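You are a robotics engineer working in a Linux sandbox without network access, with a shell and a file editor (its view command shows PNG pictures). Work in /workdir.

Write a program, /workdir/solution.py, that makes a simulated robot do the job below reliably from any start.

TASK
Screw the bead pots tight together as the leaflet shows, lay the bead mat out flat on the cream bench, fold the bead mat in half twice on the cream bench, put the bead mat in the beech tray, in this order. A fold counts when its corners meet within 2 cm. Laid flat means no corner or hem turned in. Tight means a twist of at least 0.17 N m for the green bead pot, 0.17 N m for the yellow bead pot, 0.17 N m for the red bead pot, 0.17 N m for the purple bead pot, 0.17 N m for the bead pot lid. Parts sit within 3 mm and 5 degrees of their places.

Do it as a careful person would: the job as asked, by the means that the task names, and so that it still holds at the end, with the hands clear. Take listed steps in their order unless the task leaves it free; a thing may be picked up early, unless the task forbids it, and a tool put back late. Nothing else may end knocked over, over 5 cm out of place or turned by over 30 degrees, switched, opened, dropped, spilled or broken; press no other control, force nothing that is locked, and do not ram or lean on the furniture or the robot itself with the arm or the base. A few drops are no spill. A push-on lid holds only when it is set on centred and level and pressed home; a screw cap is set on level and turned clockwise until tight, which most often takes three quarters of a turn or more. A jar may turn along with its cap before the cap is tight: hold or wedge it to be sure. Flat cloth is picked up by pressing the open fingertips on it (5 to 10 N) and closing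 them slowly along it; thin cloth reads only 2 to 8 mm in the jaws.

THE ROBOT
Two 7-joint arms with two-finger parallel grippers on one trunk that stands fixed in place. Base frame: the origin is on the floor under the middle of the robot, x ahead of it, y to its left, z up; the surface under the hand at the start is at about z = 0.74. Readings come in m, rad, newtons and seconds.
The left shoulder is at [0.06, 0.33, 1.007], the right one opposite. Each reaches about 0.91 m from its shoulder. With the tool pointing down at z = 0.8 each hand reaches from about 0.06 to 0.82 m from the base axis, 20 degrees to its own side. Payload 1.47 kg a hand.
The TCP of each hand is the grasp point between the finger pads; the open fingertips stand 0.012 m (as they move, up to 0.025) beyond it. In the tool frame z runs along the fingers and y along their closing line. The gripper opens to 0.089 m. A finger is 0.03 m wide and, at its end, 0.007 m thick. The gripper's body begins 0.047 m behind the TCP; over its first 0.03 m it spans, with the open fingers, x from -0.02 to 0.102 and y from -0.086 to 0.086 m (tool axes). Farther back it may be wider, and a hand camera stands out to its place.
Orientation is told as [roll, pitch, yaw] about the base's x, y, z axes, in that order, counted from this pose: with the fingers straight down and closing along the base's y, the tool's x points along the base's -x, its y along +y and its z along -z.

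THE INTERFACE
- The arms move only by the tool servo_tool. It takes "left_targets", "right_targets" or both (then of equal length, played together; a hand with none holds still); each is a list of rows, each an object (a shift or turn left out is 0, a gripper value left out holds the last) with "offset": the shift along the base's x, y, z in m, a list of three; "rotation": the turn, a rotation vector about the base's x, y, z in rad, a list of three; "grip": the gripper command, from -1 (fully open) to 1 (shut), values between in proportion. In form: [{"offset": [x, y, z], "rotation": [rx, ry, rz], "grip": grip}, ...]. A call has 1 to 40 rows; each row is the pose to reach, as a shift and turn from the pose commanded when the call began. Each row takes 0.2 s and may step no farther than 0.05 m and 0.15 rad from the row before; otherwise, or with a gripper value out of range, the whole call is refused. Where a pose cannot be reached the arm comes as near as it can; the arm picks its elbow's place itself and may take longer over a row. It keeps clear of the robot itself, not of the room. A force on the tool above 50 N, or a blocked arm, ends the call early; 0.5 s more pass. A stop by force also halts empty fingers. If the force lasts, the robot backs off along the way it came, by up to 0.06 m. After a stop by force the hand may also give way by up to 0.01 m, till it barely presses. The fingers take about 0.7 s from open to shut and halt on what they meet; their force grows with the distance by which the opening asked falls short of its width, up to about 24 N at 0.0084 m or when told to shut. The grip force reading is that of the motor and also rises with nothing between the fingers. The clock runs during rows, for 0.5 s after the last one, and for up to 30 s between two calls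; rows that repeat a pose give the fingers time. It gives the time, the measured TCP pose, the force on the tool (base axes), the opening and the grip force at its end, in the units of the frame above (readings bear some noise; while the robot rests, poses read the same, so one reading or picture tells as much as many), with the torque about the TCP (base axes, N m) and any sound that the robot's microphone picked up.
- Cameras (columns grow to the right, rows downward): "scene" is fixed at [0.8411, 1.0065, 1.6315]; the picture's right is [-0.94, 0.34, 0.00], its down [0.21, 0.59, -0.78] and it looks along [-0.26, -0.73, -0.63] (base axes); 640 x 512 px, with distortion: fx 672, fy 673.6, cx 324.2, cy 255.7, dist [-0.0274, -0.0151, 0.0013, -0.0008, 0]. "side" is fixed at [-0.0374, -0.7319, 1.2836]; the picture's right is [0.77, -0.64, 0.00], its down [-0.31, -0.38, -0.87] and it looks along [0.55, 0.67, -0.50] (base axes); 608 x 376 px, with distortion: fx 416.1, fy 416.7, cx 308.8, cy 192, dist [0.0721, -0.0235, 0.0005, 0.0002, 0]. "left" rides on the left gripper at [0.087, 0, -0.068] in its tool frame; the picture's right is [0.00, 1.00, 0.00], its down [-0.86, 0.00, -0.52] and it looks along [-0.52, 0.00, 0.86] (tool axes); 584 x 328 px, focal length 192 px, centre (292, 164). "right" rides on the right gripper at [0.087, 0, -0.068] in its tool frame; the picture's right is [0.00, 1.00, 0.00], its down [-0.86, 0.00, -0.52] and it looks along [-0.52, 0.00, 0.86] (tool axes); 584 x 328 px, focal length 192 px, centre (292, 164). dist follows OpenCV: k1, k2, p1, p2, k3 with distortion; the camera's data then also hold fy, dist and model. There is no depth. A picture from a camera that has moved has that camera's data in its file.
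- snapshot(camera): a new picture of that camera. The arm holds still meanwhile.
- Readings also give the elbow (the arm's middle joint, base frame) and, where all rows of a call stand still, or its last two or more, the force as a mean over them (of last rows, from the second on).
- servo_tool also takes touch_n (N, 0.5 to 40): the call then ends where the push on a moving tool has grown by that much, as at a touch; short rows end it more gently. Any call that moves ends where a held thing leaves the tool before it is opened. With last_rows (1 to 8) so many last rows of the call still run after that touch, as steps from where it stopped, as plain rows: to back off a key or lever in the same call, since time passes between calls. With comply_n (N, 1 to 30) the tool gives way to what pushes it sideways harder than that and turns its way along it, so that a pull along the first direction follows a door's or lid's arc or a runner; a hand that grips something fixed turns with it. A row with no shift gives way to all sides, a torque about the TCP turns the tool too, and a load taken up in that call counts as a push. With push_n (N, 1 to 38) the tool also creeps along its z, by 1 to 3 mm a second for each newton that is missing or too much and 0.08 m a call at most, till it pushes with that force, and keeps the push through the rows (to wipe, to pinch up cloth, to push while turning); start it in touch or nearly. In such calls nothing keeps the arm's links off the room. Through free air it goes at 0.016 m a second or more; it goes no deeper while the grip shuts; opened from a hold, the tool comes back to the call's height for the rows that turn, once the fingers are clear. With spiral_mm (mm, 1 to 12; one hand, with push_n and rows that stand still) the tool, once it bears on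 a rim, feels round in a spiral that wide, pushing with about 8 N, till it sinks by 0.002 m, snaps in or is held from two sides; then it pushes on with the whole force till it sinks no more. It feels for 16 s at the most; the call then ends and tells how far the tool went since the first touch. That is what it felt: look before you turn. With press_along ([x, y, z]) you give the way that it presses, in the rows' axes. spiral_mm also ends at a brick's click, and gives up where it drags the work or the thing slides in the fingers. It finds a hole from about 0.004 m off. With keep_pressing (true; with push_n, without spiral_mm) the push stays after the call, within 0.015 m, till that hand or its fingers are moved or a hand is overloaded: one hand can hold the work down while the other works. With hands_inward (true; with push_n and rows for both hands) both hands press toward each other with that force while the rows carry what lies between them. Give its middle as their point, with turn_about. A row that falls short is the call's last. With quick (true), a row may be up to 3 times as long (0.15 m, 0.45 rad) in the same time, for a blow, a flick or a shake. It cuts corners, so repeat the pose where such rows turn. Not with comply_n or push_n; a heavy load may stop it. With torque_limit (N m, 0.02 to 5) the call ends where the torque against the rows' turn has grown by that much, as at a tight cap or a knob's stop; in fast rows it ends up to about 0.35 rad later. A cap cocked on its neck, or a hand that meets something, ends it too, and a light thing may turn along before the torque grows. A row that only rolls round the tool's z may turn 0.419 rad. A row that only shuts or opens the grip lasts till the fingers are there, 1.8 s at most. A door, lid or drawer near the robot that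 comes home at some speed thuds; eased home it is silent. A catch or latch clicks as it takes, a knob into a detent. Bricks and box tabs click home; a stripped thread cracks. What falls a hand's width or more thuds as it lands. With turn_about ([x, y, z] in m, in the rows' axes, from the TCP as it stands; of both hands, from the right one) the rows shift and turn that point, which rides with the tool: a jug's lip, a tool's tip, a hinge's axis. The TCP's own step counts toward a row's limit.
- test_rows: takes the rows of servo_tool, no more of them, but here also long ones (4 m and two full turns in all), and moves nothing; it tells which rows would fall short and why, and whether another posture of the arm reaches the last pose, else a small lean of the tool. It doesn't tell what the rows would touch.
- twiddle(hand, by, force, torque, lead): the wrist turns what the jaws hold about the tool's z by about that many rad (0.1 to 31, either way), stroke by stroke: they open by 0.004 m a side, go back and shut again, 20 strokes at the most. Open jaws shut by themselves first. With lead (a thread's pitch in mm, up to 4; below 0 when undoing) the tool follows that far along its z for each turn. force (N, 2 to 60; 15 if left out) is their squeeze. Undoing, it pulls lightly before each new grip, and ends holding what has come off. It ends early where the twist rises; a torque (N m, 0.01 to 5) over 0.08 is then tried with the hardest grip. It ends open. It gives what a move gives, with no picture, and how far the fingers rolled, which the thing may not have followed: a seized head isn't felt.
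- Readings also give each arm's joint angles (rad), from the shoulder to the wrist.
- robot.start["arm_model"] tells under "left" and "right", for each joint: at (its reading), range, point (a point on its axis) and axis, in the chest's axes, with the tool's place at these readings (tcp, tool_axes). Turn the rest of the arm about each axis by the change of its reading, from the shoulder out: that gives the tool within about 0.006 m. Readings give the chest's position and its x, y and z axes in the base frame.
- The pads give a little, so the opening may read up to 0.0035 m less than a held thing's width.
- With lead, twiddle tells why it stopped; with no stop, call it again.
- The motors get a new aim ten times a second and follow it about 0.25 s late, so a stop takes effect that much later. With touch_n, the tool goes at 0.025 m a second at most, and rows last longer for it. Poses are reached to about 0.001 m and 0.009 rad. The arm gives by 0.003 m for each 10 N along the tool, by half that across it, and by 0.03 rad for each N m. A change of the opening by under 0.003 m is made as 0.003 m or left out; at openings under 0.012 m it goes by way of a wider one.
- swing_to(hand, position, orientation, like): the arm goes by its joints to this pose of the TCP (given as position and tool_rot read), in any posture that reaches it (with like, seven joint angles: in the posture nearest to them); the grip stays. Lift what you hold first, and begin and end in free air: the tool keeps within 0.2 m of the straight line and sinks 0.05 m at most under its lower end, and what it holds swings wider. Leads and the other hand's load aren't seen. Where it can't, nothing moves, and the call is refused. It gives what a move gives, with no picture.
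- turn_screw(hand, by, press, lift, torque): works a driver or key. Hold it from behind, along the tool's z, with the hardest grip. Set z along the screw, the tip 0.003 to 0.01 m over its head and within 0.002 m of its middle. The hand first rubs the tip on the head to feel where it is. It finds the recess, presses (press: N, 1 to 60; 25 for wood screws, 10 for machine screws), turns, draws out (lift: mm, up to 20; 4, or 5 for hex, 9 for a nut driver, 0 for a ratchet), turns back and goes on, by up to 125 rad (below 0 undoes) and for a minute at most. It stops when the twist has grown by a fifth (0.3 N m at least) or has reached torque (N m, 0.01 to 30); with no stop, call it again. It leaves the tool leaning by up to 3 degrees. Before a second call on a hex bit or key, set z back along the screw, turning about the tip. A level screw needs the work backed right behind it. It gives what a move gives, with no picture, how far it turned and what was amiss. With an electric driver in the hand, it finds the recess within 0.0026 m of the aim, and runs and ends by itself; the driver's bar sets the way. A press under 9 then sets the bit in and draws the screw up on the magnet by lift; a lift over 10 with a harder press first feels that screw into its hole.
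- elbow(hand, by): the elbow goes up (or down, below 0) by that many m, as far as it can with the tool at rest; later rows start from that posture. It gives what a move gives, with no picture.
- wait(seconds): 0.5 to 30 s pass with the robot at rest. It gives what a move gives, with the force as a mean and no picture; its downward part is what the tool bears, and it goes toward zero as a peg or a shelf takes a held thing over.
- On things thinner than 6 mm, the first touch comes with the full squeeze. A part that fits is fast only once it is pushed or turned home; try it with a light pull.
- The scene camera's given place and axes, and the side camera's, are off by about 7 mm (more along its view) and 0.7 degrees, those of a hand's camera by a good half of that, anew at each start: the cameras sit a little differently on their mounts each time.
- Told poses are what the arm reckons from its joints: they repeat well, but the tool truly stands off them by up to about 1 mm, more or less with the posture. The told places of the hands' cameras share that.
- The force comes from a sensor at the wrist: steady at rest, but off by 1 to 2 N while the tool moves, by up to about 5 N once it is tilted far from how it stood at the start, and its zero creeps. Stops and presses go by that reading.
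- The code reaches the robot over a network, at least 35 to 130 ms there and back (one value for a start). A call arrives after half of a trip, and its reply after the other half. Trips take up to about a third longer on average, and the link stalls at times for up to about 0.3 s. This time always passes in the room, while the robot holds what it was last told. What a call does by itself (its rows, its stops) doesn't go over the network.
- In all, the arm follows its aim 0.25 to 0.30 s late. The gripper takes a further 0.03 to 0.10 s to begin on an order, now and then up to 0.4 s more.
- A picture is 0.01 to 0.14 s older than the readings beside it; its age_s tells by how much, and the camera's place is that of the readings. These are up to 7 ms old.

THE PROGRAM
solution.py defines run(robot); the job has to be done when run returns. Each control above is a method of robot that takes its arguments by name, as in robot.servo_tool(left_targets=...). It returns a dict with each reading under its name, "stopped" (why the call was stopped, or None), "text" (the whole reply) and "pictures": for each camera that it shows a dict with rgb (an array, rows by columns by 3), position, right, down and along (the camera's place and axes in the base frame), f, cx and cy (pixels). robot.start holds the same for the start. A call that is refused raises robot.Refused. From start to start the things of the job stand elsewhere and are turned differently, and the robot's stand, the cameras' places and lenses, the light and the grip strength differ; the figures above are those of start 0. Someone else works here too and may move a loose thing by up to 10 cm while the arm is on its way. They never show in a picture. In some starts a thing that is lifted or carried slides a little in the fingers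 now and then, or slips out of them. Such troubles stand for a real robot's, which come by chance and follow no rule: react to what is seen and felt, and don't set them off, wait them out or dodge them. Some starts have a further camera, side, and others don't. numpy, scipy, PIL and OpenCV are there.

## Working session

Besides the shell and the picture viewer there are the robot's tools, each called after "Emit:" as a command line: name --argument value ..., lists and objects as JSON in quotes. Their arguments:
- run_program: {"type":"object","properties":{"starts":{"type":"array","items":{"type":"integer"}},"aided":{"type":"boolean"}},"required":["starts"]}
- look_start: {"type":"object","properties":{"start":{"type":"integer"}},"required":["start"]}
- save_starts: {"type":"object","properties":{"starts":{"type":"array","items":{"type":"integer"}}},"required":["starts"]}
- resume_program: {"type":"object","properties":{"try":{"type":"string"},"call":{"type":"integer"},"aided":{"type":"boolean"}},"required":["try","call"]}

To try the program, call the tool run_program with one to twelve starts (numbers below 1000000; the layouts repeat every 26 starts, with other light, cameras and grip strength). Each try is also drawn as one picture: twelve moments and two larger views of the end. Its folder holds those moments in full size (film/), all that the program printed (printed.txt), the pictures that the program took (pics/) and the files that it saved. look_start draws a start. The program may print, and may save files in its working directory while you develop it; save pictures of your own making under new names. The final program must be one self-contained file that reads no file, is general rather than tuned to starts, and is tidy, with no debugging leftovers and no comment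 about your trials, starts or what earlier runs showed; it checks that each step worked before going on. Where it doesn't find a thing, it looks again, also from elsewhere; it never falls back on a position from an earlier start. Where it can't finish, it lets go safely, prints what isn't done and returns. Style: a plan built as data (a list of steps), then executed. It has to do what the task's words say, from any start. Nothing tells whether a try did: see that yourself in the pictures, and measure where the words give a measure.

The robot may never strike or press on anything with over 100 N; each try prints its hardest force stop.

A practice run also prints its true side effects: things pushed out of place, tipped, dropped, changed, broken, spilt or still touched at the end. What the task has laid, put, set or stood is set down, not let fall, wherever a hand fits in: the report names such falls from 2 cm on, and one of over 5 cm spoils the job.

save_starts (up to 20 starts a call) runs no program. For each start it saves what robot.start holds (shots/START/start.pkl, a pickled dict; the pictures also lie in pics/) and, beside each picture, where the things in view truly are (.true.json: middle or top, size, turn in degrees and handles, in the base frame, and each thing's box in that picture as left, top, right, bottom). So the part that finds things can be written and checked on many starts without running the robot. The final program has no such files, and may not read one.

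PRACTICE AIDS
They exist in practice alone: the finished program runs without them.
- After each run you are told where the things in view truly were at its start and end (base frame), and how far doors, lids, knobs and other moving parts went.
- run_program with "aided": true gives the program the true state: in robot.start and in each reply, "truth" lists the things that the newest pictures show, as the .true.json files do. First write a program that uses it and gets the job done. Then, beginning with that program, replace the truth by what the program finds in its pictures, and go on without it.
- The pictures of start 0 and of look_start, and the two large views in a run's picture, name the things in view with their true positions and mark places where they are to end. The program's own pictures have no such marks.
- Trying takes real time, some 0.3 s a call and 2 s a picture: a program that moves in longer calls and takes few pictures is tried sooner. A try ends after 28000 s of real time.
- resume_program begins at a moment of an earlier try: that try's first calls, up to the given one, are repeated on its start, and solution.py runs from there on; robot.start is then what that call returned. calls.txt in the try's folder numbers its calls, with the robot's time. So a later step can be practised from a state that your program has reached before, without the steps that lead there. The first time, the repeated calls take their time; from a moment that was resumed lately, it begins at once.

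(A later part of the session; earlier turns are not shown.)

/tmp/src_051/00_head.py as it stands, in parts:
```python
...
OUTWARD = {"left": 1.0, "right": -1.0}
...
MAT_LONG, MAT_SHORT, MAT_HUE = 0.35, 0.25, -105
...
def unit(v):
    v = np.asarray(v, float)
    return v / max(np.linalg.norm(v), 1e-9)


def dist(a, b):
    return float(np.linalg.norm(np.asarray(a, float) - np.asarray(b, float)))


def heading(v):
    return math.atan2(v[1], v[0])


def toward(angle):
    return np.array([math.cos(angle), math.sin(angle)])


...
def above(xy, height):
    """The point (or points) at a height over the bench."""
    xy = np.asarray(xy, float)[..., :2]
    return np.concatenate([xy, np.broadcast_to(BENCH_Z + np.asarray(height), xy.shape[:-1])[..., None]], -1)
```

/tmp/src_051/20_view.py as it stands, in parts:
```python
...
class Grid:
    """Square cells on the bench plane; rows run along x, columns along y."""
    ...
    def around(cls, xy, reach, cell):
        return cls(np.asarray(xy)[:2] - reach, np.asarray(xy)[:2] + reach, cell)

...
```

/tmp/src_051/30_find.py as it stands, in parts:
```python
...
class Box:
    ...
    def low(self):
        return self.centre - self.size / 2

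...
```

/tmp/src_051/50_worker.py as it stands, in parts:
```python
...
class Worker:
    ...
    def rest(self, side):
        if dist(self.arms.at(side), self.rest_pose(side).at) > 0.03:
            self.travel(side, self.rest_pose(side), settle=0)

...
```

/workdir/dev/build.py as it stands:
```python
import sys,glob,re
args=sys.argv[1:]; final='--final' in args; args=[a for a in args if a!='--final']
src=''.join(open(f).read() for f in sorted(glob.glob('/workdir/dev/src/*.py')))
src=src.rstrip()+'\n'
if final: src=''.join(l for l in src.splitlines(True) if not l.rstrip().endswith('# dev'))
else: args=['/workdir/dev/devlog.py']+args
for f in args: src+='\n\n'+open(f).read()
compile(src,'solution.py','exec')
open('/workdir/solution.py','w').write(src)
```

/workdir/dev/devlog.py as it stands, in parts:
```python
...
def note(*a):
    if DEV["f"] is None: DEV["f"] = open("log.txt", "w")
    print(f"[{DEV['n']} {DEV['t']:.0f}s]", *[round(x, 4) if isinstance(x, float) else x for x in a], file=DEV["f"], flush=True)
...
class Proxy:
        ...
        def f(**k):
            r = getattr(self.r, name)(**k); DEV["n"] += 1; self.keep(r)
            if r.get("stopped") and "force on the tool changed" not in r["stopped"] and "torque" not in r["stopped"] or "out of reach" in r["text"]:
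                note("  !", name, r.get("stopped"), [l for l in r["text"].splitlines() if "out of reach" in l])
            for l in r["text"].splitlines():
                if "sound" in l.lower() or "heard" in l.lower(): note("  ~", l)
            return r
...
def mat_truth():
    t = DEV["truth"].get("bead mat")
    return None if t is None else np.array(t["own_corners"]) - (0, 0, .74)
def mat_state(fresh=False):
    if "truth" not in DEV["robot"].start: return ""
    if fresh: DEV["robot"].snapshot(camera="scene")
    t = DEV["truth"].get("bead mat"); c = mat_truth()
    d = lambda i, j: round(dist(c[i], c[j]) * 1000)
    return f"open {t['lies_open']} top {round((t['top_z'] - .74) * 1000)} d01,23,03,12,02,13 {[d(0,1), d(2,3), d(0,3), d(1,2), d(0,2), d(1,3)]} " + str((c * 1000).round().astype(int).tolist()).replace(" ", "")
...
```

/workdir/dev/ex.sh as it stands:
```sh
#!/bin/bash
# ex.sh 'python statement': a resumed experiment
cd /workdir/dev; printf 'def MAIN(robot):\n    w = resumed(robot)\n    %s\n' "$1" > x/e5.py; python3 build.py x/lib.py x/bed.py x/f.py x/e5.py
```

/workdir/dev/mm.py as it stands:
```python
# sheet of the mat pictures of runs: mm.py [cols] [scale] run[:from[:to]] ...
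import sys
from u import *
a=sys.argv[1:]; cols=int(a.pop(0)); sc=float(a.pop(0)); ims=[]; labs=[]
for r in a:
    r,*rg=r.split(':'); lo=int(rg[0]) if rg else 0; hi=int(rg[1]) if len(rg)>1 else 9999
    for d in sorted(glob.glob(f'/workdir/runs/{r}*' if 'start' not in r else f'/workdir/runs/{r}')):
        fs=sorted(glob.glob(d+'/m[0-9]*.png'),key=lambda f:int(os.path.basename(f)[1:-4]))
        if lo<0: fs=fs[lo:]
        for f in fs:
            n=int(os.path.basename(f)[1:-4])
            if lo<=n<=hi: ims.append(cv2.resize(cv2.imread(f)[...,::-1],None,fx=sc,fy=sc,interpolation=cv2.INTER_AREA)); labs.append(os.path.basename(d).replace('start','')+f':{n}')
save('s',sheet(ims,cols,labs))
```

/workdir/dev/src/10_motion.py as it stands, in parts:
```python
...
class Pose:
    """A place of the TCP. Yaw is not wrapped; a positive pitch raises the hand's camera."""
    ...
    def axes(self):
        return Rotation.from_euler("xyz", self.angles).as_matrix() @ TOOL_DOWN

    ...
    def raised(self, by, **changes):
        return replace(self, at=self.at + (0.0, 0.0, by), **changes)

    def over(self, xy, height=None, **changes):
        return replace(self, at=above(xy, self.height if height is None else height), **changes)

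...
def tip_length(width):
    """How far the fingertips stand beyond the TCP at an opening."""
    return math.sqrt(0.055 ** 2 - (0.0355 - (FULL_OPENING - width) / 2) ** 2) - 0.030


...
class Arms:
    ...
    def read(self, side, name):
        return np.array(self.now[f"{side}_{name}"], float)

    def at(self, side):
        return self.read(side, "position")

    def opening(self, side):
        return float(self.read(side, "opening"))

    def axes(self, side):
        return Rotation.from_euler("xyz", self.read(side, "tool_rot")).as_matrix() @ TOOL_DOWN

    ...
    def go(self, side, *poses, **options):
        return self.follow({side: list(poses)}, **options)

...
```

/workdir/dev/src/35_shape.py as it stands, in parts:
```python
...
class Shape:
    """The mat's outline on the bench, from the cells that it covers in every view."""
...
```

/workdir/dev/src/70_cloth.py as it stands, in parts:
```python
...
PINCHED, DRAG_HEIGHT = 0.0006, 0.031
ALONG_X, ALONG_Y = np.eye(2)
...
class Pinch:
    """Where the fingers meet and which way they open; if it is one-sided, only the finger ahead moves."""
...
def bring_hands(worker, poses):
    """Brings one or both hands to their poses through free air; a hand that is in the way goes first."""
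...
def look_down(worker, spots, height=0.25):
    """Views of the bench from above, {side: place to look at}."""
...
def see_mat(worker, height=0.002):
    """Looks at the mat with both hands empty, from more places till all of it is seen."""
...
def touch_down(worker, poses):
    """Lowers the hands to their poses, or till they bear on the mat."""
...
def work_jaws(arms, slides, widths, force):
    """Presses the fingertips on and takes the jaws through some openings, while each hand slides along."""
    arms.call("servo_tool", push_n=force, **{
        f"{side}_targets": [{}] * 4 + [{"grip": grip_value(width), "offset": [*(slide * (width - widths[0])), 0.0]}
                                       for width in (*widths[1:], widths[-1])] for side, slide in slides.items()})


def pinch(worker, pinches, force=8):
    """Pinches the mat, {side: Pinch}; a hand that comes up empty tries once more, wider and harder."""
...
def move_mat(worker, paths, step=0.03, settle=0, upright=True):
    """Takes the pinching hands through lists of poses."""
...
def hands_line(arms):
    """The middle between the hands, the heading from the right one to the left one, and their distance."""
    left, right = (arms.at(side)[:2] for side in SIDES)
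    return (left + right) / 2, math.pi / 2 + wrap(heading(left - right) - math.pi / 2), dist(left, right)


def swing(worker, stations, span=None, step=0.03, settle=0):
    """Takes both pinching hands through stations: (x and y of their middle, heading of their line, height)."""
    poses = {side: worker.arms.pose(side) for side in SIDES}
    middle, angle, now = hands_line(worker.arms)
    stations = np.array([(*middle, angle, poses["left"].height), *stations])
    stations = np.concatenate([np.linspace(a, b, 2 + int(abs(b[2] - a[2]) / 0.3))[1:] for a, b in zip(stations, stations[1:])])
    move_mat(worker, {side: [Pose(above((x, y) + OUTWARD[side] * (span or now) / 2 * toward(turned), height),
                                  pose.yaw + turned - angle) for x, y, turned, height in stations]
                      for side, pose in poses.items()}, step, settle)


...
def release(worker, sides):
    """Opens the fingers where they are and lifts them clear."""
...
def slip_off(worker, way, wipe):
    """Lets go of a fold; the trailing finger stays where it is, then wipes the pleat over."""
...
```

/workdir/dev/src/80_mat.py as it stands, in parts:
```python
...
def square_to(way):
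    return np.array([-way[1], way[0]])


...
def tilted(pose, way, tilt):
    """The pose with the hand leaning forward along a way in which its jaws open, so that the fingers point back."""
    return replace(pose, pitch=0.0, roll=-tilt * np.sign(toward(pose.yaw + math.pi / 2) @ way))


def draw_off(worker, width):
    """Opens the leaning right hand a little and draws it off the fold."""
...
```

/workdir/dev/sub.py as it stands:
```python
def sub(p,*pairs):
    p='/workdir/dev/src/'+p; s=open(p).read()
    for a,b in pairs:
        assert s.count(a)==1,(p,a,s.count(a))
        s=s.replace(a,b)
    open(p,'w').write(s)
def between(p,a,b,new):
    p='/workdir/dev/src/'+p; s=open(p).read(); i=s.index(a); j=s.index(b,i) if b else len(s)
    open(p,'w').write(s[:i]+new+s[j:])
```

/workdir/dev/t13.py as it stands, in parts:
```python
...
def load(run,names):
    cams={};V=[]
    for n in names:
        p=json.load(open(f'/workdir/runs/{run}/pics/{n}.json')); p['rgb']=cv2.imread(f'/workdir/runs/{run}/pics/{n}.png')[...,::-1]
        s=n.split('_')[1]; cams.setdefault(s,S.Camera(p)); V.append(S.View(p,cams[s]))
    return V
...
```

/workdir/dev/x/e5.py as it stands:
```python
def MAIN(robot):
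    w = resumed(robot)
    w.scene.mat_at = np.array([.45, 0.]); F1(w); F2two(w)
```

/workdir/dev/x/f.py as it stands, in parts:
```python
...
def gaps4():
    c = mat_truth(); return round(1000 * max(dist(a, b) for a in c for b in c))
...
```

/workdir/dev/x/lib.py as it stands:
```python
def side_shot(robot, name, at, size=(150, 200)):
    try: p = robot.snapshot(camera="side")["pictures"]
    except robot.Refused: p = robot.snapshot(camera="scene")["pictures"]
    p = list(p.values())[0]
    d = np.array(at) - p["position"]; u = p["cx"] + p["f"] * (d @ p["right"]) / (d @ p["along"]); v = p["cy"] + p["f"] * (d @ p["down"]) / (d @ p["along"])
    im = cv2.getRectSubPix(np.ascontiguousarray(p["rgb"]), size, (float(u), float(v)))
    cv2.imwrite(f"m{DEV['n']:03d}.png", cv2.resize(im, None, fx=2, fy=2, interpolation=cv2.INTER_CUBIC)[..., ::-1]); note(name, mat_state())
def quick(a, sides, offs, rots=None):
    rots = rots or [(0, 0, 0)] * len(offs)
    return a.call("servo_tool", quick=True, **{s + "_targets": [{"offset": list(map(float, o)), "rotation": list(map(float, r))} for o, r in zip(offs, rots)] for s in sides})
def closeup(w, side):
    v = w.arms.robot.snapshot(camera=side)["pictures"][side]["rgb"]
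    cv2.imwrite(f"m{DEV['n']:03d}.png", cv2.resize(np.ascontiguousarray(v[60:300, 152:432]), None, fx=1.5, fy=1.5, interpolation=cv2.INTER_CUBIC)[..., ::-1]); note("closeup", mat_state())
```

Emit:
resume_program --try "043_start8" --call 141 --aided true

```text
start 8: the program ran to its end; ended at 378 s after 55 calls; force stops 0; side effects: none; picture: runs/056_start8/film.png
truly, at the start (base frame, m): blue bead pot middle [0.589, -0.109, 0.756], turned -90.0 degrees; green bead pot middle [0.447, 0.023, 0.756], turned 141.0 degrees; yellow bead pot middle [0.595, 0.112, 0.756], turned 94.0 degrees; red bead pot middle [0.685, 0.299, 0.756], turned -110.0 degrees; purple bead pot middle [0.6, -0.199, 0.756], turned 6.0 degrees; bead pot lid middle [0.547, -0.022, 0.747], turned 167.0 degrees; bead mat middle [0.498, 0.227, 0.758], its own corners [[0.525, 0.357, 0.741], [0.528, 0.238, 0.754], [0.513, 0.171, 0.786], [0.573, 0.285, 0.741]], 29% lying open; cream bench top [0.587, -0.04, 0.74], turned -90.0 degrees; beech tray top [0.439, -0.409, 0.745], turned -82.0 degrees; beech tray middle [0.439, -0.409, 0.752], turned -82.0 degrees; bead pot leaflet middle [0.781, -0.04, 0.873], turned -90.0 degrees
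truly, at the end (base frame, m): blue bead pot middle [0.598, -0.615, 0.756], turned -88.0 degrees; green bead pot middle [0.694, 0.536, 0.756], turned 127.0 degrees; yellow bead pot middle [0.634, 0.533, 0.756], turned 63.0 degrees; red bead pot middle [0.57, 0.537, 0.756], turned -100.0 degrees; purple bead pot middle [0.534, -0.616, 0.756], turned 4.0 degrees; bead pot lid middle [0.655, -0.616, 0.747], turned 130.0 degrees; bead mat middle [0.446, -0.088, 0.745], its own corners [[0.401, 0.013, 0.745], [0.459, 0.025, 0.741], [0.476, 0.011, 0.741], [0.409, -0.006, 0.741]], 31% lying open; cream bench top [0.587, -0.04, 0.74], turned -90.0 degrees; beech tray top [0.439, -0.409, 0.745], turned -82.0 degrees; bead pot leaflet middle [0.781, -0.04, 0.873], turned -90.0 degrees; beech tray middle [0.439, -0.409, 0.752], turned -82.0 degrees
```

```bash
cat > /workdir/dev/last.sh <<'E'
#!/bin/bash
cd /workdir/runs; d=$(ls -d [0-9]* | sort | tail -1); echo $d; grep -Ev "travel|${1:-elbow}" $d/log.txt | sed 's/d01,23,03,12,02,13//; s/, /,/g; s/np.float64//g; s/  */ /g' | cut -c1-${2:-160}
E
chmod +x /workdir/dev/last.sh; /workdir/dev/last.sh
```

```text
056_start8
[8 264s] mat area 1.004 True open 0.98 top 11 [354,352,239,248,433,424] [[533,182,4],[552,-171,1],[304,-186,1],[295,166,1]]
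[16 287s] pinched {'left': (0.0023,0.0331),'right': (0.0023,0.034)}
[18 291s] hung open 0.09 top 203 [29,10,247,252,256,242] [[404,181,26],[428,164,24],[306,-56,29],[307,-46,27]]
[20 294s] laid open 0.49 top 23 [9,12,251,255,260,245] [[466,146,5],[469,138,3],[346,-85,1],[344,-73,1]]
[27 310s] mat area 0.522 True open 0.52 top 14 [9,13,249,255,259,244] [[466,145,8],[470,138,3],[347,-85,1],[345,-72,1]]
[27 310s] box [0.2619 0.1781] 1.0569
[35 354s] pinched {'left': (0.0116,0.033),'right': (0.004,0.0303)}
[36 354s] arched open 0.37 top 41 [5,15,182,192,194,180] [[458,115,2],[461,111,1],[372,-59,1],[370,-44,2]]
[38 356s] hung open 0.11 top 146 [59,51,29,10,68,43] [[468,126,10],[474,68,1],[478,59,1],[466,102,26]] 68
[40 359s] st open 0.14 top 120 [69,34,50,9,78,26] [[468,135,1],[475,66,1],[478,58,2],[458,86,1]] 78
[42 360s] st open 0.21 top 91 [58,31,48,8,66,25] [[459,116,1],[474,60,1],[477,53,3],[451,69,1]] 66
[44 362s] st open 0.24 top 53 [42,49,37,10,52,43] [[430,65,9],[465,43,1],[472,36,1],[424,29,1]] 52
[46 363s] st open 0.25 top 43 [49,69,29,25,67,60] [[409,32,1],[457,41,1],[476,25,1],[411,3,1]] 69
[53 378s] mat area 0.302 True open 0.31 top 33 [59,69,21,22,75,59] [[401,13,5],[459,25,1],[476,11,1],[409,-6,1]]
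[53 378s] box [0.1936 0.1685] 75
[55 378s] END B[598,-615,16]/0 top[0,0]/0 cpu 2.7171
```

```bash
cd /workdir/dev; cat >> x/f.py <<'E'
def scoop_pose(tip, lead, yaw, width, tilt=.98, clear=.002):
    """the lower fingertip's pad edge over tip"""
    pose = tilted(Pose(np.zeros(3), yaw, width=width), lead, tilt)
    along = pose.axes[:, 2]; down = pose.axes[:, 1] * -np.sign(pose.axes[2, 1])
    return replace(pose, at=above(tip, clear + .007 * math.sin(tilt)) - tip_length(width) * along - width / 2 * down)
def scoop(w, d=.075, lift=.045, entry=.04, final=.078, depth=.02):
    a, s = w.arms, w.scene
    nl, nr, fr, fl = see_mat(w).corners
    along, inward = unit(fl + nl - fr - nr), unit(nr - fr)
    across = square_to(along)
    w.rest("right")
    pinch(w, {"left": Pinch(fr + d * along + .02 * across, -across, .04, True, yaw=4.7)}, force=6)
    p = a.pose("left")
    up = p.over(p.at[:2] + .012 * across, DRAG_HEIGHT + lift, pitch=-.3)
    move_mat(w, {"left": [up]}, .015, 1, upright=False)
    note("tent", mat_state(True))
    yaw = heading(along) - 1.5 * math.pi
    P = lambda x, y, wd=.05: scoop_pose(fr + x * across + y * along, -along, yaw, wd)
    bring_hands(w, {"right": replace(P(entry, -.03), at=P(entry, -.03).at + (0, 0, .08))})
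    a.go("right", P(entry, -.02).raised(.02), P(entry, -.012), step=.015, settle=1)
    closeup(w, "right"); side_shot(a.robot, "pre", above(fr, .03), (140, 110))
    a.go("right", P(entry, depth), P(final, depth), step=.01, settle=1)
    closeup(w, "right")
    q = P(final, depth)
    a.go("right", *(q.raised(-.006 * k, width=.05 * (1 - k)) for k in (.25, .5, .75, 1)), settle=3)
    w.pinches["right"] = None
    note("scooped", a.opening("right"), a.read("right", "ft_force"), a.at("right")); closeup(w, "right")
    move_mat(w, {"left": [p.over(p.at, DRAG_HEIGHT + .012)]}, .015, 1, upright=False)
    release(w, ["left"]); note("let go", mat_state(True))
    w.rest("left"); side_shot(a.robot, "held", above(fr, .03), (140, 110))
E
./ex.sh 'w.scene.mat_at = np.array([.48, 0.]); scoop(w)'
```

```text
(no output)
```

Emit:
resume_program --try "045_start8" --call 163 --aided true

```text
start 8: the program ran to its end; ended at 354 s after 36 calls; force stops 0; side effects: bm mat is still touched; picture: runs/057_start8/film.png
truly, at the start (base frame, m): blue bead pot middle [0.589, -0.109, 0.756], turned -90.0 degrees; green bead pot middle [0.447, 0.023, 0.756], turned 141.0 degrees; yellow bead pot middle [0.595, 0.112, 0.756], turned 94.0 degrees; red bead pot middle [0.685, 0.299, 0.756], turned -110.0 degrees; purple bead pot middle [0.6, -0.199, 0.756], turned 6.0 degrees; bead pot lid middle [0.547, -0.022, 0.747], turned 167.0 degrees; bead mat middle [0.498, 0.227, 0.758], its own corners [[0.525, 0.357, 0.741], [0.528, 0.238, 0.754], [0.513, 0.171, 0.786], [0.573, 0.285, 0.741]], 29% lying open; cream bench top [0.587, -0.04, 0.74], turned -90.0 degrees; beech tray top [0.439, -0.409, 0.745], turned -82.0 degrees; beech tray middle [0.439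, -0.409, 0.752], turned -82.0 degrees; bead pot leaflet middle [0.781, -0.04, 0.873], turned -90.0 degrees
truly, at the end (base frame, m): blue bead pot middle [0.598, -0.615, 0.756], turned -88.0 degrees; green bead pot middle [0.694, 0.536, 0.756], turned 127.0 degrees; yellow bead pot middle [0.634, 0.533, 0.756], turned 63.0 degrees; red bead pot middle [0.57, 0.537, 0.756], turned -100.0 degrees; purple bead pot middle [0.534, -0.616, 0.756], turned 4.0 degrees; bead pot lid middle [0.655, -0.616, 0.747], turned 130.0 degrees; bead mat middle [0.476, -0.011, 0.745], its own corners [[0.427, 0.162, 0.742], [0.428, -0.188, 0.742], [0.435, -0.149, 0.768], [0.424, 0.157, 0.743]], 47% lying open; beech tray top [0.439, -0.409, 0.745], turned -82.0 degrees; beech tray middle [0.439, -0.409, 0.752], turned -82.0 degrees; bead pot leaflet middle [0.781, -0.04, 0.873], turned -90.0 degrees
```

```bash
cd /workdir/dev; ./last.sh; rm -f ../view/s.png; python3 mm.py 5 0.8 057_start8:9
```

```text
057_start8
[8 307s] mat area 0.513 True open 0.51 top 12 [354,349,6,2,354,349] [[421,174,3],[418,-180,1],[418,-180,3],[417,169,3]]
[16 328s] pinched {'left': (0.002,0.0339)}
[18 330s] tent open 0.45 top 68 [352,347,7,2,353,346] [[427,160,3],[432,-192,1],[434,-193,2],[424,154,3]]
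[21 337s] closeup open 0.45 top 68 [352,347,7,2,353,346] [[427,160,3],[432,-192,1],[434,-193,2],[424,154,3]]
[22 337s] pre open 0.45 top 68 [352,347,7,2,353,346] [[427,160,3],[432,-192,1],[434,-193,2],[424,154,3]]
[24 339s] closeup open 0.43 top 68 [340,318,7,19,324,334] [[427,160,3],[422,-180,1],[431,-164,7],[424,154,3]]
[25 341s] scooped 0.002 [2.3 0.7 2. ] [ 0.4607 -0.1606 0.7753]
[26 341s] closeup open 0.43 top 68 [348,304,7,46,310,342] [[427,160,3],[436,-188,2],[435,-149,27],[424,154,3]]
[30 345s] let go open 0.47 top 38 [350,307,6,47,312,345] [[427,162,2],[428,-188,2],[435,-149,28],[424,157,3]]
[34 354s] held open 0.47 top 38 [350,307,6,47,312,345] [[427,162,2],[428,-188,2],[435,-149,27],[424,157,3]]
[36 354s] END B[598,-615,16]/0 top[0,0]/0 cpu 1.074
```

View /workdir/view/s.png

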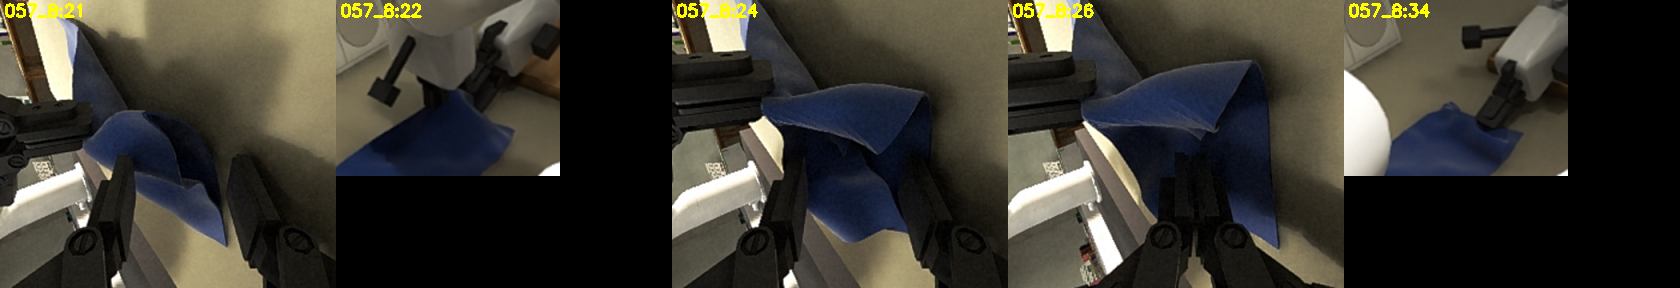

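```bash
cd /workdir/dev; cat >> x/f.py <<'E'
def page(w, inside=.036, from_hem=.05, force=6, tilt=.98, rise=.11):
    a, s = w.arms, w.scene
    nl, nr, fr, fl = see_mat(w).corners
    along = unit(fl + nl - fr - nr); across = square_to(along)
    w.rest("right")
    start = nr + inside * along - from_hem * across; goal = nl - inside * along - from_hem * across
    pinch(w, {"left": Pinch(start, -along, inside + .012, True, yaw=0.)}, force=force)
    closeup(w, "left"); side_shot(a.robot, "pinched", above(start, .02), (140, 110))
    p = a.pose("left"); mid, r = (start + goal) / 2, dist(start, goal) / 2
    def at(t): return tilted(p.over(mid - r * math.cos(t) * along, DRAG_HEIGHT + .008 + rise * math.sin(t)), along, tilt * t / math.pi)
    for ts in ((.3, .6, .9), (1.2, 1.6), (2., 2.4), (2.7, 3., math.pi)):
        move_mat(w, {"left": [at(t) for t in ts]}, .02, 1, upright=False)
        side_shot(a.robot, "turn", above(mid, .05), (200, 140))
    closeup(w, "left")
    pose = a.pose("left")
    a.go("left", pose.raised(.003, width=.015), pose.raised(.005, width=.03), settle=1); w.pinches.clear()
    closeup(w, "left")
    back = replace(pose, at=pose.raised(0.005).at - 0.06 * pose.axes[:, 2])
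    a.go("left", back, back.raised(.06), back.raised(.1, roll=0.), step=.02)
    side_shot(a.robot, "off", above(mid, .05), (200, 140)); note(gaps4())
E
./ex.sh 'w.scene.mat_at = np.array([.48, 0.]); page(w)'
```

```text
(no output)
```

Emit:
resume_program --try "045_start8" --call 163 --aided true

```text
start 8: the program ran to its end; ended at 331 s after 31 calls; force stops 0; side effects: none; picture: runs/058_start8/film.png
truly, at the start (base frame, m): blue bead pot middle [0.589, -0.109, 0.756], turned -90.0 degrees; green bead pot middle [0.447, 0.023, 0.756], turned 141.0 degrees; yellow bead pot middle [0.595, 0.112, 0.756], turned 94.0 degrees; red bead pot middle [0.685, 0.299, 0.756], turned -110.0 degrees; purple bead pot middle [0.6, -0.199, 0.756], turned 6.0 degrees; bead pot lid middle [0.547, -0.022, 0.747], turned 167.0 degrees; bead mat middle [0.498, 0.227, 0.758], its own corners [[0.525, 0.357, 0.741], [0.528, 0.238, 0.754], [0.513, 0.171, 0.786], [0.573, 0.285, 0.741]], 29% lying open; cream bench top [0.587, -0.04, 0.74], turned -90.0 degrees; beech tray top [0.439, -0.409, 0.745], turned -82.0 degrees; beech tray middle [0.439, -0.409, 0.752], turned -82.0 degrees; bead pot leaflet middle [0.781, -0.04, 0.873], turned -90.0 degrees
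truly, at the end (base frame, m): blue bead pot middle [0.598, -0.615, 0.756], turned -88.0 degrees; green bead pot middle [0.694, 0.536, 0.756], turned 127.0 degrees; yellow bead pot middle [0.634, 0.533, 0.756], turned 63.0 degrees; red bead pot middle [0.57, 0.537, 0.756], turned -100.0 degrees; purple bead pot middle [0.534, -0.616, 0.756], turned 4.0 degrees; bead pot lid middle [0.655, -0.616, 0.747], turned 130.0 degrees; bead mat middle [0.479, 0.025, 0.749], its own corners [[0.42, 0.167, 0.743], [0.542, -0.1, 0.743], [0.403, -0.032, 0.745], [0.416, 0.161, 0.743]], 37% lying open; cream bench top [0.587, -0.04, 0.74], turned -90.0 degrees; beech tray top [0.439, -0.409, 0.745], turned -82.0 degrees; beech tray middle [0.439, -0.409, 0.752], turned -82.0 degrees; bead pot leaflet middle [0.781, -0.04, 0.873], turned -90.0 degrees
```

```bash
cd /workdir/dev; ./last.sh 'elbow|closeup'; rm -f ../view/s.png; python3 mm.py 5 0.75 058_start8:9
```

```text
058_start8
[8 307s] mat area 0.515 True open 0.51 top 12 [354,349,6,2,354,349] [[421,174,3],[418,-180,1],[418,-180,3],[417,169,3]]
[14 321s] pinched {'left': (0.0036,0.0346)}
[16 321s] pinched open 0.48 top 49 [345,307,7,60,313,339] [[420,167,3],[418,-178,2],[429,-142,49],[416,161,3]]
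[18 323s] turn open 0.43 top 137 [352,281,6,166,286,347] [[420,166,3],[448,-185,5],[429,-86,137],[416,161,3]]
[19 325s] ! servo_tool None ['left hand out of reach,approached as far as the arm can: row 5 (row 5: joint 3,7 at its end (1 is at the shoulder); short by 0.014
[20 325s] turn open 0.36 top 158 [289,228,7,203,232,285] [[420,167,3],[534,-98,10],[430,-6,158],[416,161,3]]
[21 326s] ! servo_tool None ['left hand out of reach,approached as far as the arm can: row 1 (row 1: joint 3,7 at its end (1 is at the shoulder); short by 0.015
[22 326s] turn open 0.35 top 159 [289,227,7,203,231,286] [[420,167,3],[536,-98,12],[430,-4,158],[416,161,3]]
[23 326s] ! servo_tool None ['left hand out of reach,approached as far as the arm can: row 1 (row 1: joint 3,7 at its end (1 is at the shoulder); short by 0.016
[24 326s] turn open 0.34 top 159 [288,225,7,204,229,284] [[420,167,3],[535,-97,12],[429,-2,158],[416,161,3]]
[29 331s] off open 0.37 top 47 [294,193,7,155,200,290] [[420,167,3],[542,-100,3],[403,-32,5],[416,161,3]]
[29 331s] 294
[31 331s] END B[598,-615,16]/0 top[0,0]/0 cpu 1.0904
```

View /workdir/view/s.png

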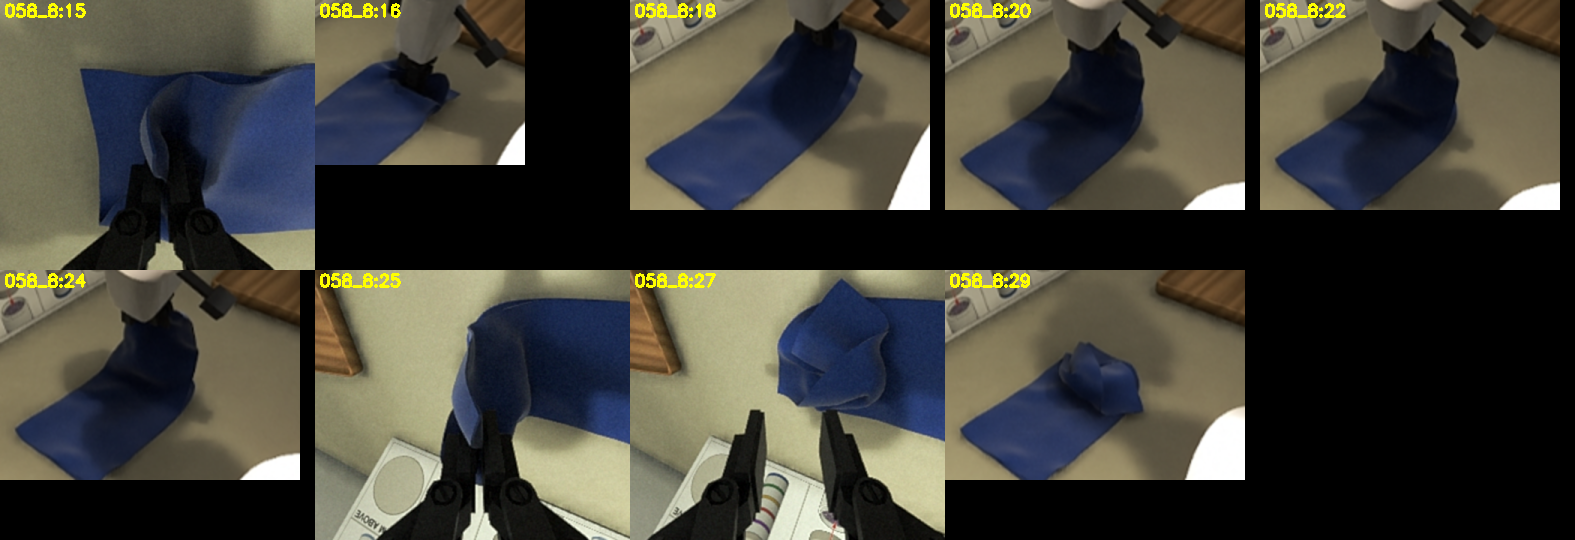

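```bash
cd /workdir/dev; python3 - <<'E'
s=open('x/f.py').read()
s=s.replace('''    pinch(w, {"left": Pinch(start, -along, inside + .012, True, yaw=0.)}, force=force)
''','''    width = inside + .01
    pose = tilted(Pose(above(start - along * width / 2, tip_length(width) + .005), heading(along) + math.pi / 2, width=width), -along, lean)
    touch_down(w, {"left": pose})
    work_jaws(a, {"left": -along / 2}, np.linspace(width, 0, 10), force); w.pinches["left"] = None
    a.go("left", a.pose("left").raised(.012)); note("opening", a.opening("left"))
''').replace('def page(w, inside=.036,','def page(w, lean=.07, inside=.046,')
open('x/f.py','w').write(s)
E
./ex.sh 'w.scene.mat_at = np.array([.48, 0.]); page(w)'
```

```text
(no output)
```

Emit:
resume_program --try "045_start8" --call 163 --aided true

```text
start 8: the program ran to its end; ended at 339 s after 32 calls; force stops 0; side effects: none; picture: runs/059_start8/film.png
truly, at the start (base frame, m): blue bead pot middle [0.589, -0.109, 0.756], turned -90.0 degrees; green bead pot middle [0.447, 0.023, 0.756], turned 141.0 degrees; yellow bead pot middle [0.595, 0.112, 0.756], turned 94.0 degrees; red bead pot middle [0.685, 0.299, 0.756], turned -110.0 degrees; purple bead pot middle [0.6, -0.199, 0.756], turned 6.0 degrees; bead pot lid middle [0.547, -0.022, 0.747], turned 167.0 degrees; bead mat middle [0.498, 0.227, 0.758], its own corners [[0.525, 0.357, 0.741], [0.528, 0.238, 0.754], [0.513, 0.171, 0.786], [0.573, 0.285, 0.741]], 29% lying open; cream bench top [0.587, -0.04, 0.74], turned -90.0 degrees; beech tray top [0.439, -0.409, 0.745], turned -82.0 degrees; beech tray middle [0.439, -0.409, 0.752], turned -82.0 degrees; bead pot leaflet middle [0.781, -0.04, 0.873], turned -90.0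 degrees
truly, at the end (base frame, m): blue bead pot middle [0.598, -0.615, 0.756], turned -88.0 degrees; green bead pot middle [0.694, 0.536, 0.756], turned 127.0 degrees; yellow bead pot middle [0.634, 0.533, 0.756], turned 63.0 degrees; red bead pot middle [0.57, 0.537, 0.756], turned -100.0 degrees; purple bead pot middle [0.534, -0.616, 0.756], turned 4.0 degrees; bead pot lid middle [0.655, -0.616, 0.747], turned 130.0 degrees; bead mat middle [0.484, 0.08, 0.748], its own corners [[0.415, 0.161, 0.743], [0.429, 0.102, 0.778], [0.45, 0.16, 0.767], [0.412, 0.155, 0.743]], 26% lying open; cream bench top [0.587, -0.04, 0.74], turned -90.0 degrees; beech tray top [0.439, -0.409, 0.745], turned -82.0 degrees; beech tray middle [0.439, -0.409, 0.752], turned -82.0 degrees; bead pot leaflet middle [0.781, -0.04, 0.873], turned -90.0 degrees
```

```bash
cd /workdir/dev; ./last.sh 'elbow|closeup'; rm -f ../view/s.png; python3 mm.py 5 0.75 059_start8:9
```

```text
059_start8
[8 307s] mat area 0.514 True open 0.51 top 12 [354,349,6,2,354,349] [[421,174,3],[418,-180,1],[418,-180,3],[417,169,3]]
[15 325s] opening 0.0032
[17 325s] pinched open 0.44 top 48 [322,320,6,38,325,317] [[420,173,3],[415,-149,1],[449,-150,19],[417,168,3]]
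[19 328s] turn open 0.38 top 137 [312,275,7,56,280,306] [[416,163,3],[433,-137,86],[452,-92,114],[413,157,3]]
[21 329s] turn open 0.29 top 159 [227,223,7,68,227,222] [[415,161,3],[449,-49,82],[448,-16,141],[412,155,3]]
[23 331s] turn open 0.26 top 120 [139,137,7,67,140,134] [[415,161,3],[442,35,54],[448,75,108],[412,155,3]]
[25 333s] turn open 0.26 top 48 [104,75,7,57,78,99] [[415,161,3],[444,61,9],[442,103,48],[412,155,3]]
[30 338s] off open 0.26 top 38 [70,45,7,63,42,66] [[415,161,3],[429,102,38],[450,160,27],[412,155,3]]
[30 338s] 70
[32 338s] END B[598,-615,16]/0 top[0,0]/0 cpu 0.9104
```

View /workdir/view/s.png

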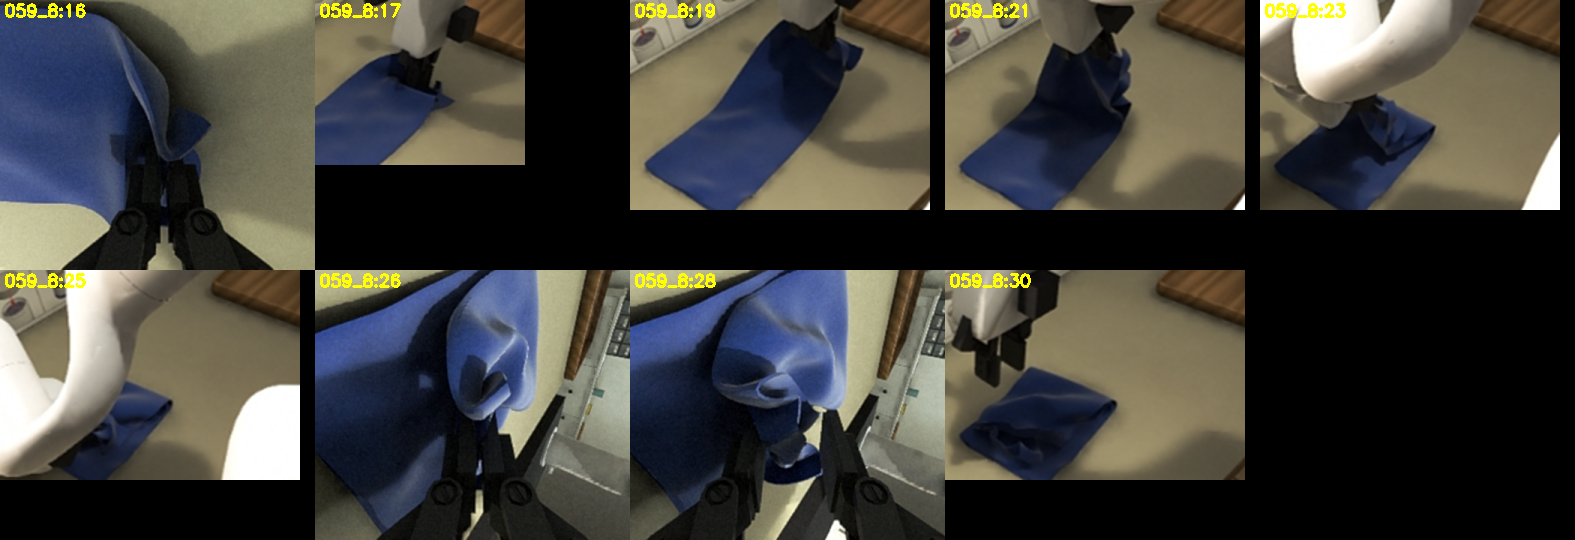

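```bash
cd /workdir; python3 - <<'E'
import json,glob,numpy as np,math
for s in range(26):
    T={}
    for f in glob.glob(f'shots/{s}/pics/*.true.json'):
        d=json.load(open(f))
        for t in (d if isinstance(d,list) else d.get('things',d)): T[t['name']+('/top' if 'top' in t else '')]=t
    b=T['cream bench/top']['top']; t=T['beech tray']; x0=b[0]-.3
    yaw=math.radians(t['yaw']); ax=[np.array([math.cos(yaw+k*math.pi/2),math.sin(yaw+k*math.pi/2)]) for k in range(4)]
    k=int(np.argmax([a[1] for a in ax])); m=np.array(t['centre'][:2])+ax[k]*t['size'][k%2]/2
    print(s,f"x0 {x0:.2f} yc {b[1]:.2f} rim mid dx {m[0]-x0:.2f} y {m[1]:.2f} normal {math.degrees(math.atan2(ax[k][1],ax[k][0]))-90:.0f} depth {t['size'][k%2]}", end=' | ' if s%2==0 else '\n')
E
```

```text
0 x0 0.34 yc -0.04 rim mid dx 0.14 y -0.22 normal 4 depth 0.23 | 1 x0 0.39 yc -0.14 rim mid dx 0.16 y -0.27 normal 5 depth 0.23Traceback (most recent call last):
  File "<stdin>", line 7, in <module>
KeyError: 'beech tray'
```

```bash
cd /workdir; python3 - <<'E'
import json,glob,numpy as np,math
for s in range(40):
    T={}
    for f in glob.glob(f'shots/{s}/pics/*.true.json'):
        d=json.load(open(f))
        for t in (d if isinstance(d,list) else d.get('things',d)): T[t['name']+('/top' if 'top' in t else '')]=t
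    if 'beech tray' not in T or s>25: continue
    b=T['cream bench/top']['top']; t=T['beech tray']; x0=b[0]-.3
    yaw=math.radians(t['yaw']); ax=[np.array([math.cos(yaw+k*math.pi/2),math.sin(yaw+k*math.pi/2)]) for k in range(4)]
    k=int(np.argmax([a[1] for a in ax])); m=np.array(t['centre'][:2])+ax[k]*t['size'][k%2]/2
    print(s,f"x0 {x0:.2f} yc {b[1]:.2f} dx {m[0]-x0:.2f} y {m[1]:.2f} n {math.degrees(math.atan2(ax[k][1],ax[k][0]))-90:.0f} {t['size'][k%2]}", end=' | ' if s%2==0 else '\n')
E
```

```text
0 x0 0.34 yc -0.04 dx 0.14 y -0.22 n 4 0.23 | 1 x0 0.39 yc -0.14 dx 0.16 y -0.27 n 5 0.23
4 x0 0.39 yc -0.04 dx 0.16 y -0.28 n 18 0.23 | 5 x0 0.39 yc -0.04 dx 0.14 y -0.29 n 8 0.23
6 x0 0.29 yc -0.04 dx 0.25 y -0.26 n -11 0.23 | 8 x0 0.29 yc -0.04 dx 0.14 y -0.30 n 8 0.23 | 9 x0 0.24 yc -0.19 dx 0.21 y -0.46 n -9 0.23
11 x0 0.29 yc -0.04 dx 0.18 y -0.27 n 4 0.23
14 x0 0.29 yc -0.04 dx 0.14 y -0.25 n 5 0.23 | 18 x0 0.24 yc 0.41 dx 0.28 y 0.13 n -19 0.23 | 19 x0 0.29 yc -0.04 dx 0.20 y -0.30 n -14 0.23
20 x0 0.29 yc -0.14 dx 0.21 y -0.39 n -12 0.23 | 22 x0 0.24 yc -0.09 dx 0.18 y -0.27 n 0 0.23 | 23 x0 0.39 yc -0.04 dx 0.17 y -0.30 n 16 0.23
24 x0 0.29 yc -0.04 dx 0.14 y -0.25 n 3 0.23 | 25 x0 0.29 yc -0.09 dx 0.17 y -0.32 n -7 0.23
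```

```bash
cd /workdir/dev; cat > /tmp/e.py <<'E'
from sub import *
sub('70_cloth.py',
('''def swing(worker, stations, span=None, step=0.03, settle=0):
    """Takes both pinching hands through stations: (x and y of their middle, heading of their line, height)."""''',
'''def swing(worker, stations, span=None, step=0.03, settle=0, right_higher=0.0):
    """Takes both pinching hands through stations: (x and y of their middle, heading of their line, height)."""'''),
('''    move_mat(worker, {side: [Pose(above((x, y) + OUTWARD[side] * (span or now) / 2 * toward(turned), height),
                                  pose.yaw + turned - angle) for x, y, turned, height in stations]
''','''    move_mat(worker, {side: [Pose(above((x, y) + OUTWARD[side] * (span or now) / 2 * toward(turned), height),
                                  pose.yaw + turned - angle).raised(right_higher * (side == "right"))
                             for x, y, turned, height in stations]
'''))
E
PYTHONPATH=. python3 /tmp/e.py; cat > x/f.py <<'E'
def tray_side(tray):
    out, depth = max(((toward(tray.yaw + turn * math.pi / 2), tray.size[turn % 2]) for turn in range(4)), key=lambda o: o[0][1])
    return tray.centre + out * depth / 2, out
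def gaps4():
    c = mat_truth(); return round(1000 * max(dist(a, b) for a in c for b in c))
def scoop_pose(tip, height, lead, yaw, width, tilt=.98):
    """the lower fingertip's pad edge at tip"""
    pose = tilted(Pose(np.zeros(3), yaw, width=width), lead, tilt)
    along = pose.axes[:, 2]; down = pose.axes[:, 1] * -np.sign(pose.axes[2, 1])
    return replace(pose, at=above(tip, height) - tip_length(width) * along - width / 2 * down)
def R1(w, overhang=.036):
    s = w.scene
    near_left, near_right, far_right, far_left = see_mat(w).corners
    ends = {"left": (near_left + far_left) / 2, "right": (near_right + far_right) / 2}
    along = unit(ends["left"] - ends["right"])
    pinch(w, {side: Pinch(end - 0.02 * OUTWARD[side] * along + 0.003 * square_to(along), square_to(along)) for side, end in ends.items()})
    rim, out = tray_side(s.tray)
    along = unit(out + ALONG_Y); way = -square_to(along); angle = heading(along)
    slide = np.clip(s.bench.low[0] + .17 - (rim + .14 * along)[0], -.05, .05)
    end = rim - slide * square_to(out) + (MAT_LONG / 2 - overhang) * along + (MAT_SHORT / 4 - .01) * way
    run = (end[0] - s.bench.low[0] + .04) / way[0]
    mid, a0, span = hands_line(w.arms)
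    swing(w, [(*mid, a0, .15), (*(end - run * way), angle, .165)], settle=1)
    swing(w, [(*(end - back * way), angle, h) for back, h in ((run, .09), (run - .095, DRAG_HEIGHT + .012), (0, DRAG_HEIGHT))], step=.022, settle=1, right_higher=.028)
    side_shot(w.arms.robot, "laid", above(rim, .02), (200, 140))
    slip_off(w, way, .02); s.mat_at = end - .05 * way
    side_shot(w.arms.robot, "off", above(rim, .02), (200, 140))
def R2(w, from_hem=.048, last_tilt=.8):
    a, s = w.arms, w.scene
    shape = see_mat(w)
    nl, nr, fr, fl = shape.corners
    rim, out = tray_side(s.tray)
    view = look_down(w, {"right": nr + .05 * ALONG_X}, .16)
    high = Shape(view, Grid.around(rim, .16, .002), .024); c = high.rim
    along = unit(fl + nl - fr - nr); across = square_to(along)
    nr = c[np.argmax(c @ (across - along))]; fr = c[np.argmax(c @ (-across - along))]
    note("end", nr, fr, "rim", rim, mat_state())
    edge = nr + from_hem * unit(fr - nr)
    depth = ((rim - .012 * out - edge) @ out) / (along @ out); tip = edge + depth * along
    note("depth", depth)
    yaw = heading(along) - 1.5 * math.pi
    P = lambda back, h, wd: scoop_pose(tip - back * along, h, -along, yaw, wd)
    w.rest("left")
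    bring_hands(w, {"right": P(depth + .015, .09, .05)})
    a.go("right", P(depth + .015, .013, .05), step=.02, settle=1)
    closeup(w, "right")
    a.go("right", P(0, .013, .05), step=.008, settle=1)
    closeup(w, "right")
    a.go("right", *(P(0, .013 + .014 * k, .05 * (1 - k)) for k in (.25, .5, .75, 1)), settle=3)
    w.pinches["right"] = None
    note("scooped", a.opening("right"), a.read("right", "ft_force"), a.at("right")); closeup(w, "right")
    goal = nl + from_hem * unit(fl - nl) - depth * along
    mid, r = (tip + goal) / 2, dist(tip, goal) / 2; way = unit(goal - tip)
    def at(t):
        tilt = .98 - (.98 + last_tilt) * t / math.pi
        return scoop_pose(mid - r * math.cos(t) * way, .027 - .008 * t / math.pi + .115 * math.sin(t), -along, yaw, 0., tilt)
    for ts in ((.3, .6, .9, 1.2, 1.6), (2., 2.4, 2.7), (3., math.pi)):
        move_mat(w, {"right": [at(t) for t in ts]}, .02, 1, upright=False)
        side_shot(a.robot, "turn", above(mid, .05), (200, 140))
    closeup(w, "right")
    draw_off(w, .016)
    side_shot(a.robot, "off", above(mid, .05), (200, 140)); note(gaps4())
    s.mat_at = mid + .09 * along
E
./ex.sh 'w.scene.mat_at = np.array([.45, 0.]); R1(w); R2(w)'
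```

```text
(no output)
```

Emit:
resume_program --try "043_start8" --call 141 --aided true

```text
start 8: the program ran to its end; ended at 344 s after 48 calls; force stops 0; side effects: none; picture: runs/060_start8/film.png
truly, at the start (base frame, m): blue bead pot middle [0.589, -0.109, 0.756], turned -90.0 degrees; green bead pot middle [0.447, 0.023, 0.756], turned 141.0 degrees; yellow bead pot middle [0.595, 0.112, 0.756], turned 94.0 degrees; red bead pot middle [0.685, 0.299, 0.756], turned -110.0 degrees; purple bead pot middle [0.6, -0.199, 0.756], turned 6.0 degrees; bead pot lid middle [0.547, -0.022, 0.747], turned 167.0 degrees; bead mat middle [0.498, 0.227, 0.758], its own corners [[0.525, 0.357, 0.741], [0.528, 0.238, 0.754], [0.513, 0.171, 0.786], [0.573, 0.285, 0.741]], 29% lying open; cream bench top [0.587, -0.04, 0.74], turned -90.0 degrees; beech tray top [0.439, -0.409, 0.745], turned -82.0 degrees; beech tray middle [0.439, -0.409, 0.752], turned -82.0 degrees; bead pot leaflet middle [0.781, -0.04, 0.873], turned -90.0 degrees
truly, at the end (base frame, m): blue bead pot middle [0.598, -0.615, 0.756], turned -88.0 degrees; green bead pot middle [0.694, 0.536, 0.756], turned 127.0 degrees; yellow bead pot middle [0.634, 0.533, 0.756], turned 63.0 degrees; red bead pot middle [0.57, 0.537, 0.756], turned -100.0 degrees; purple bead pot middle [0.534, -0.616, 0.756], turned 4.0 degrees; bead pot lid middle [0.655, -0.616, 0.747], turned 130.0 degrees; bead mat middle [0.452, -0.057, 0.745], its own corners [[0.393, 0.01, 0.741], [0.383, 0.026, 0.748], [0.385, 0.038, 0.75], [0.391, 0.005, 0.742]], 28% lying open; cream bench top [0.587, -0.04, 0.74], turned -90.0 degrees; beech tray top [0.439, -0.398, 0.745], turned -81.0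 degrees; bead pot leaflet middle [0.781, -0.04, 0.873], turned -90.0 degrees
```

```bash
cd /workdir/dev; ./last.sh 'elbow|closeup' 190; rm -f ../view/s.png; python3 mm.py 5 0.75 060_start8:9
```

```text
060_start8
[8 264s] mat area 1.003 True open 0.98 top 11 [354,352,239,248,433,424] [[533,182,4],[552,-171,1],[304,-186,1],[295,166,1]]
[14 293s] pinched {'left': (0.0023,0.0344),'right': (0.0023,0.0334)}
[17 301s] laid open 0.47 top 50 [344,337,7,3,343,338] [[392,15,2],[418,-328,6],[416,-327,8],[388,9,3]]
[19 304s] off open 0.5 top 32 [343,336,6,4,342,337] [[392,15,2],[419,-327,7],[417,-326,10],[390,9,3]]
[24 311s] mat area 0.502 True open 0.5 top 32 [343,336,6,4,342,337] [[392,15,2],[419,-327,7],[417,-326,10],[390,9,3]]
[27 314s] end [ 0.421 -0.3191] [ 0.537 -0.3111] rim [ 0.423 -0.2951] open 0.5 top 32 [343,336,6,4,342,337] [[392,15,2],[419,-327,7],[417,-326,10],[390,9,3]]
[27 314s] depth 0.0149
[35 330s] scooped 0.004 [2.4 0.7 2. ] [ 0.4694 -0.3209 0.7802]
[38 334s] turn open 0.29 top 150 [227,220,5,17,224,223] [[392,14,2],[422,-175,125],[409,-167,133],[390,9,3]]
[40 338s] turn open 0.24 top 80 [93,81,5,26,84,89] [[392,14,2],[410,-48,69],[392,-30,74],[390,9,3]]
[42 339s] turn open 0.24 top 44 [49,26,6,26,30,46] [[394,10,4],[406,-28,33],[388,-11,24],[391,5,4]]
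[46 344s] off open 0.28 top 18 [20,34,5,12,30,23] [[393,10,1],[383,26,8],[385,38,10],[391,5,2]]
[46 344s] 34
[48 344s] END B[598,-615,16]/0 top[0,0]/0 cpu 1.6323
```

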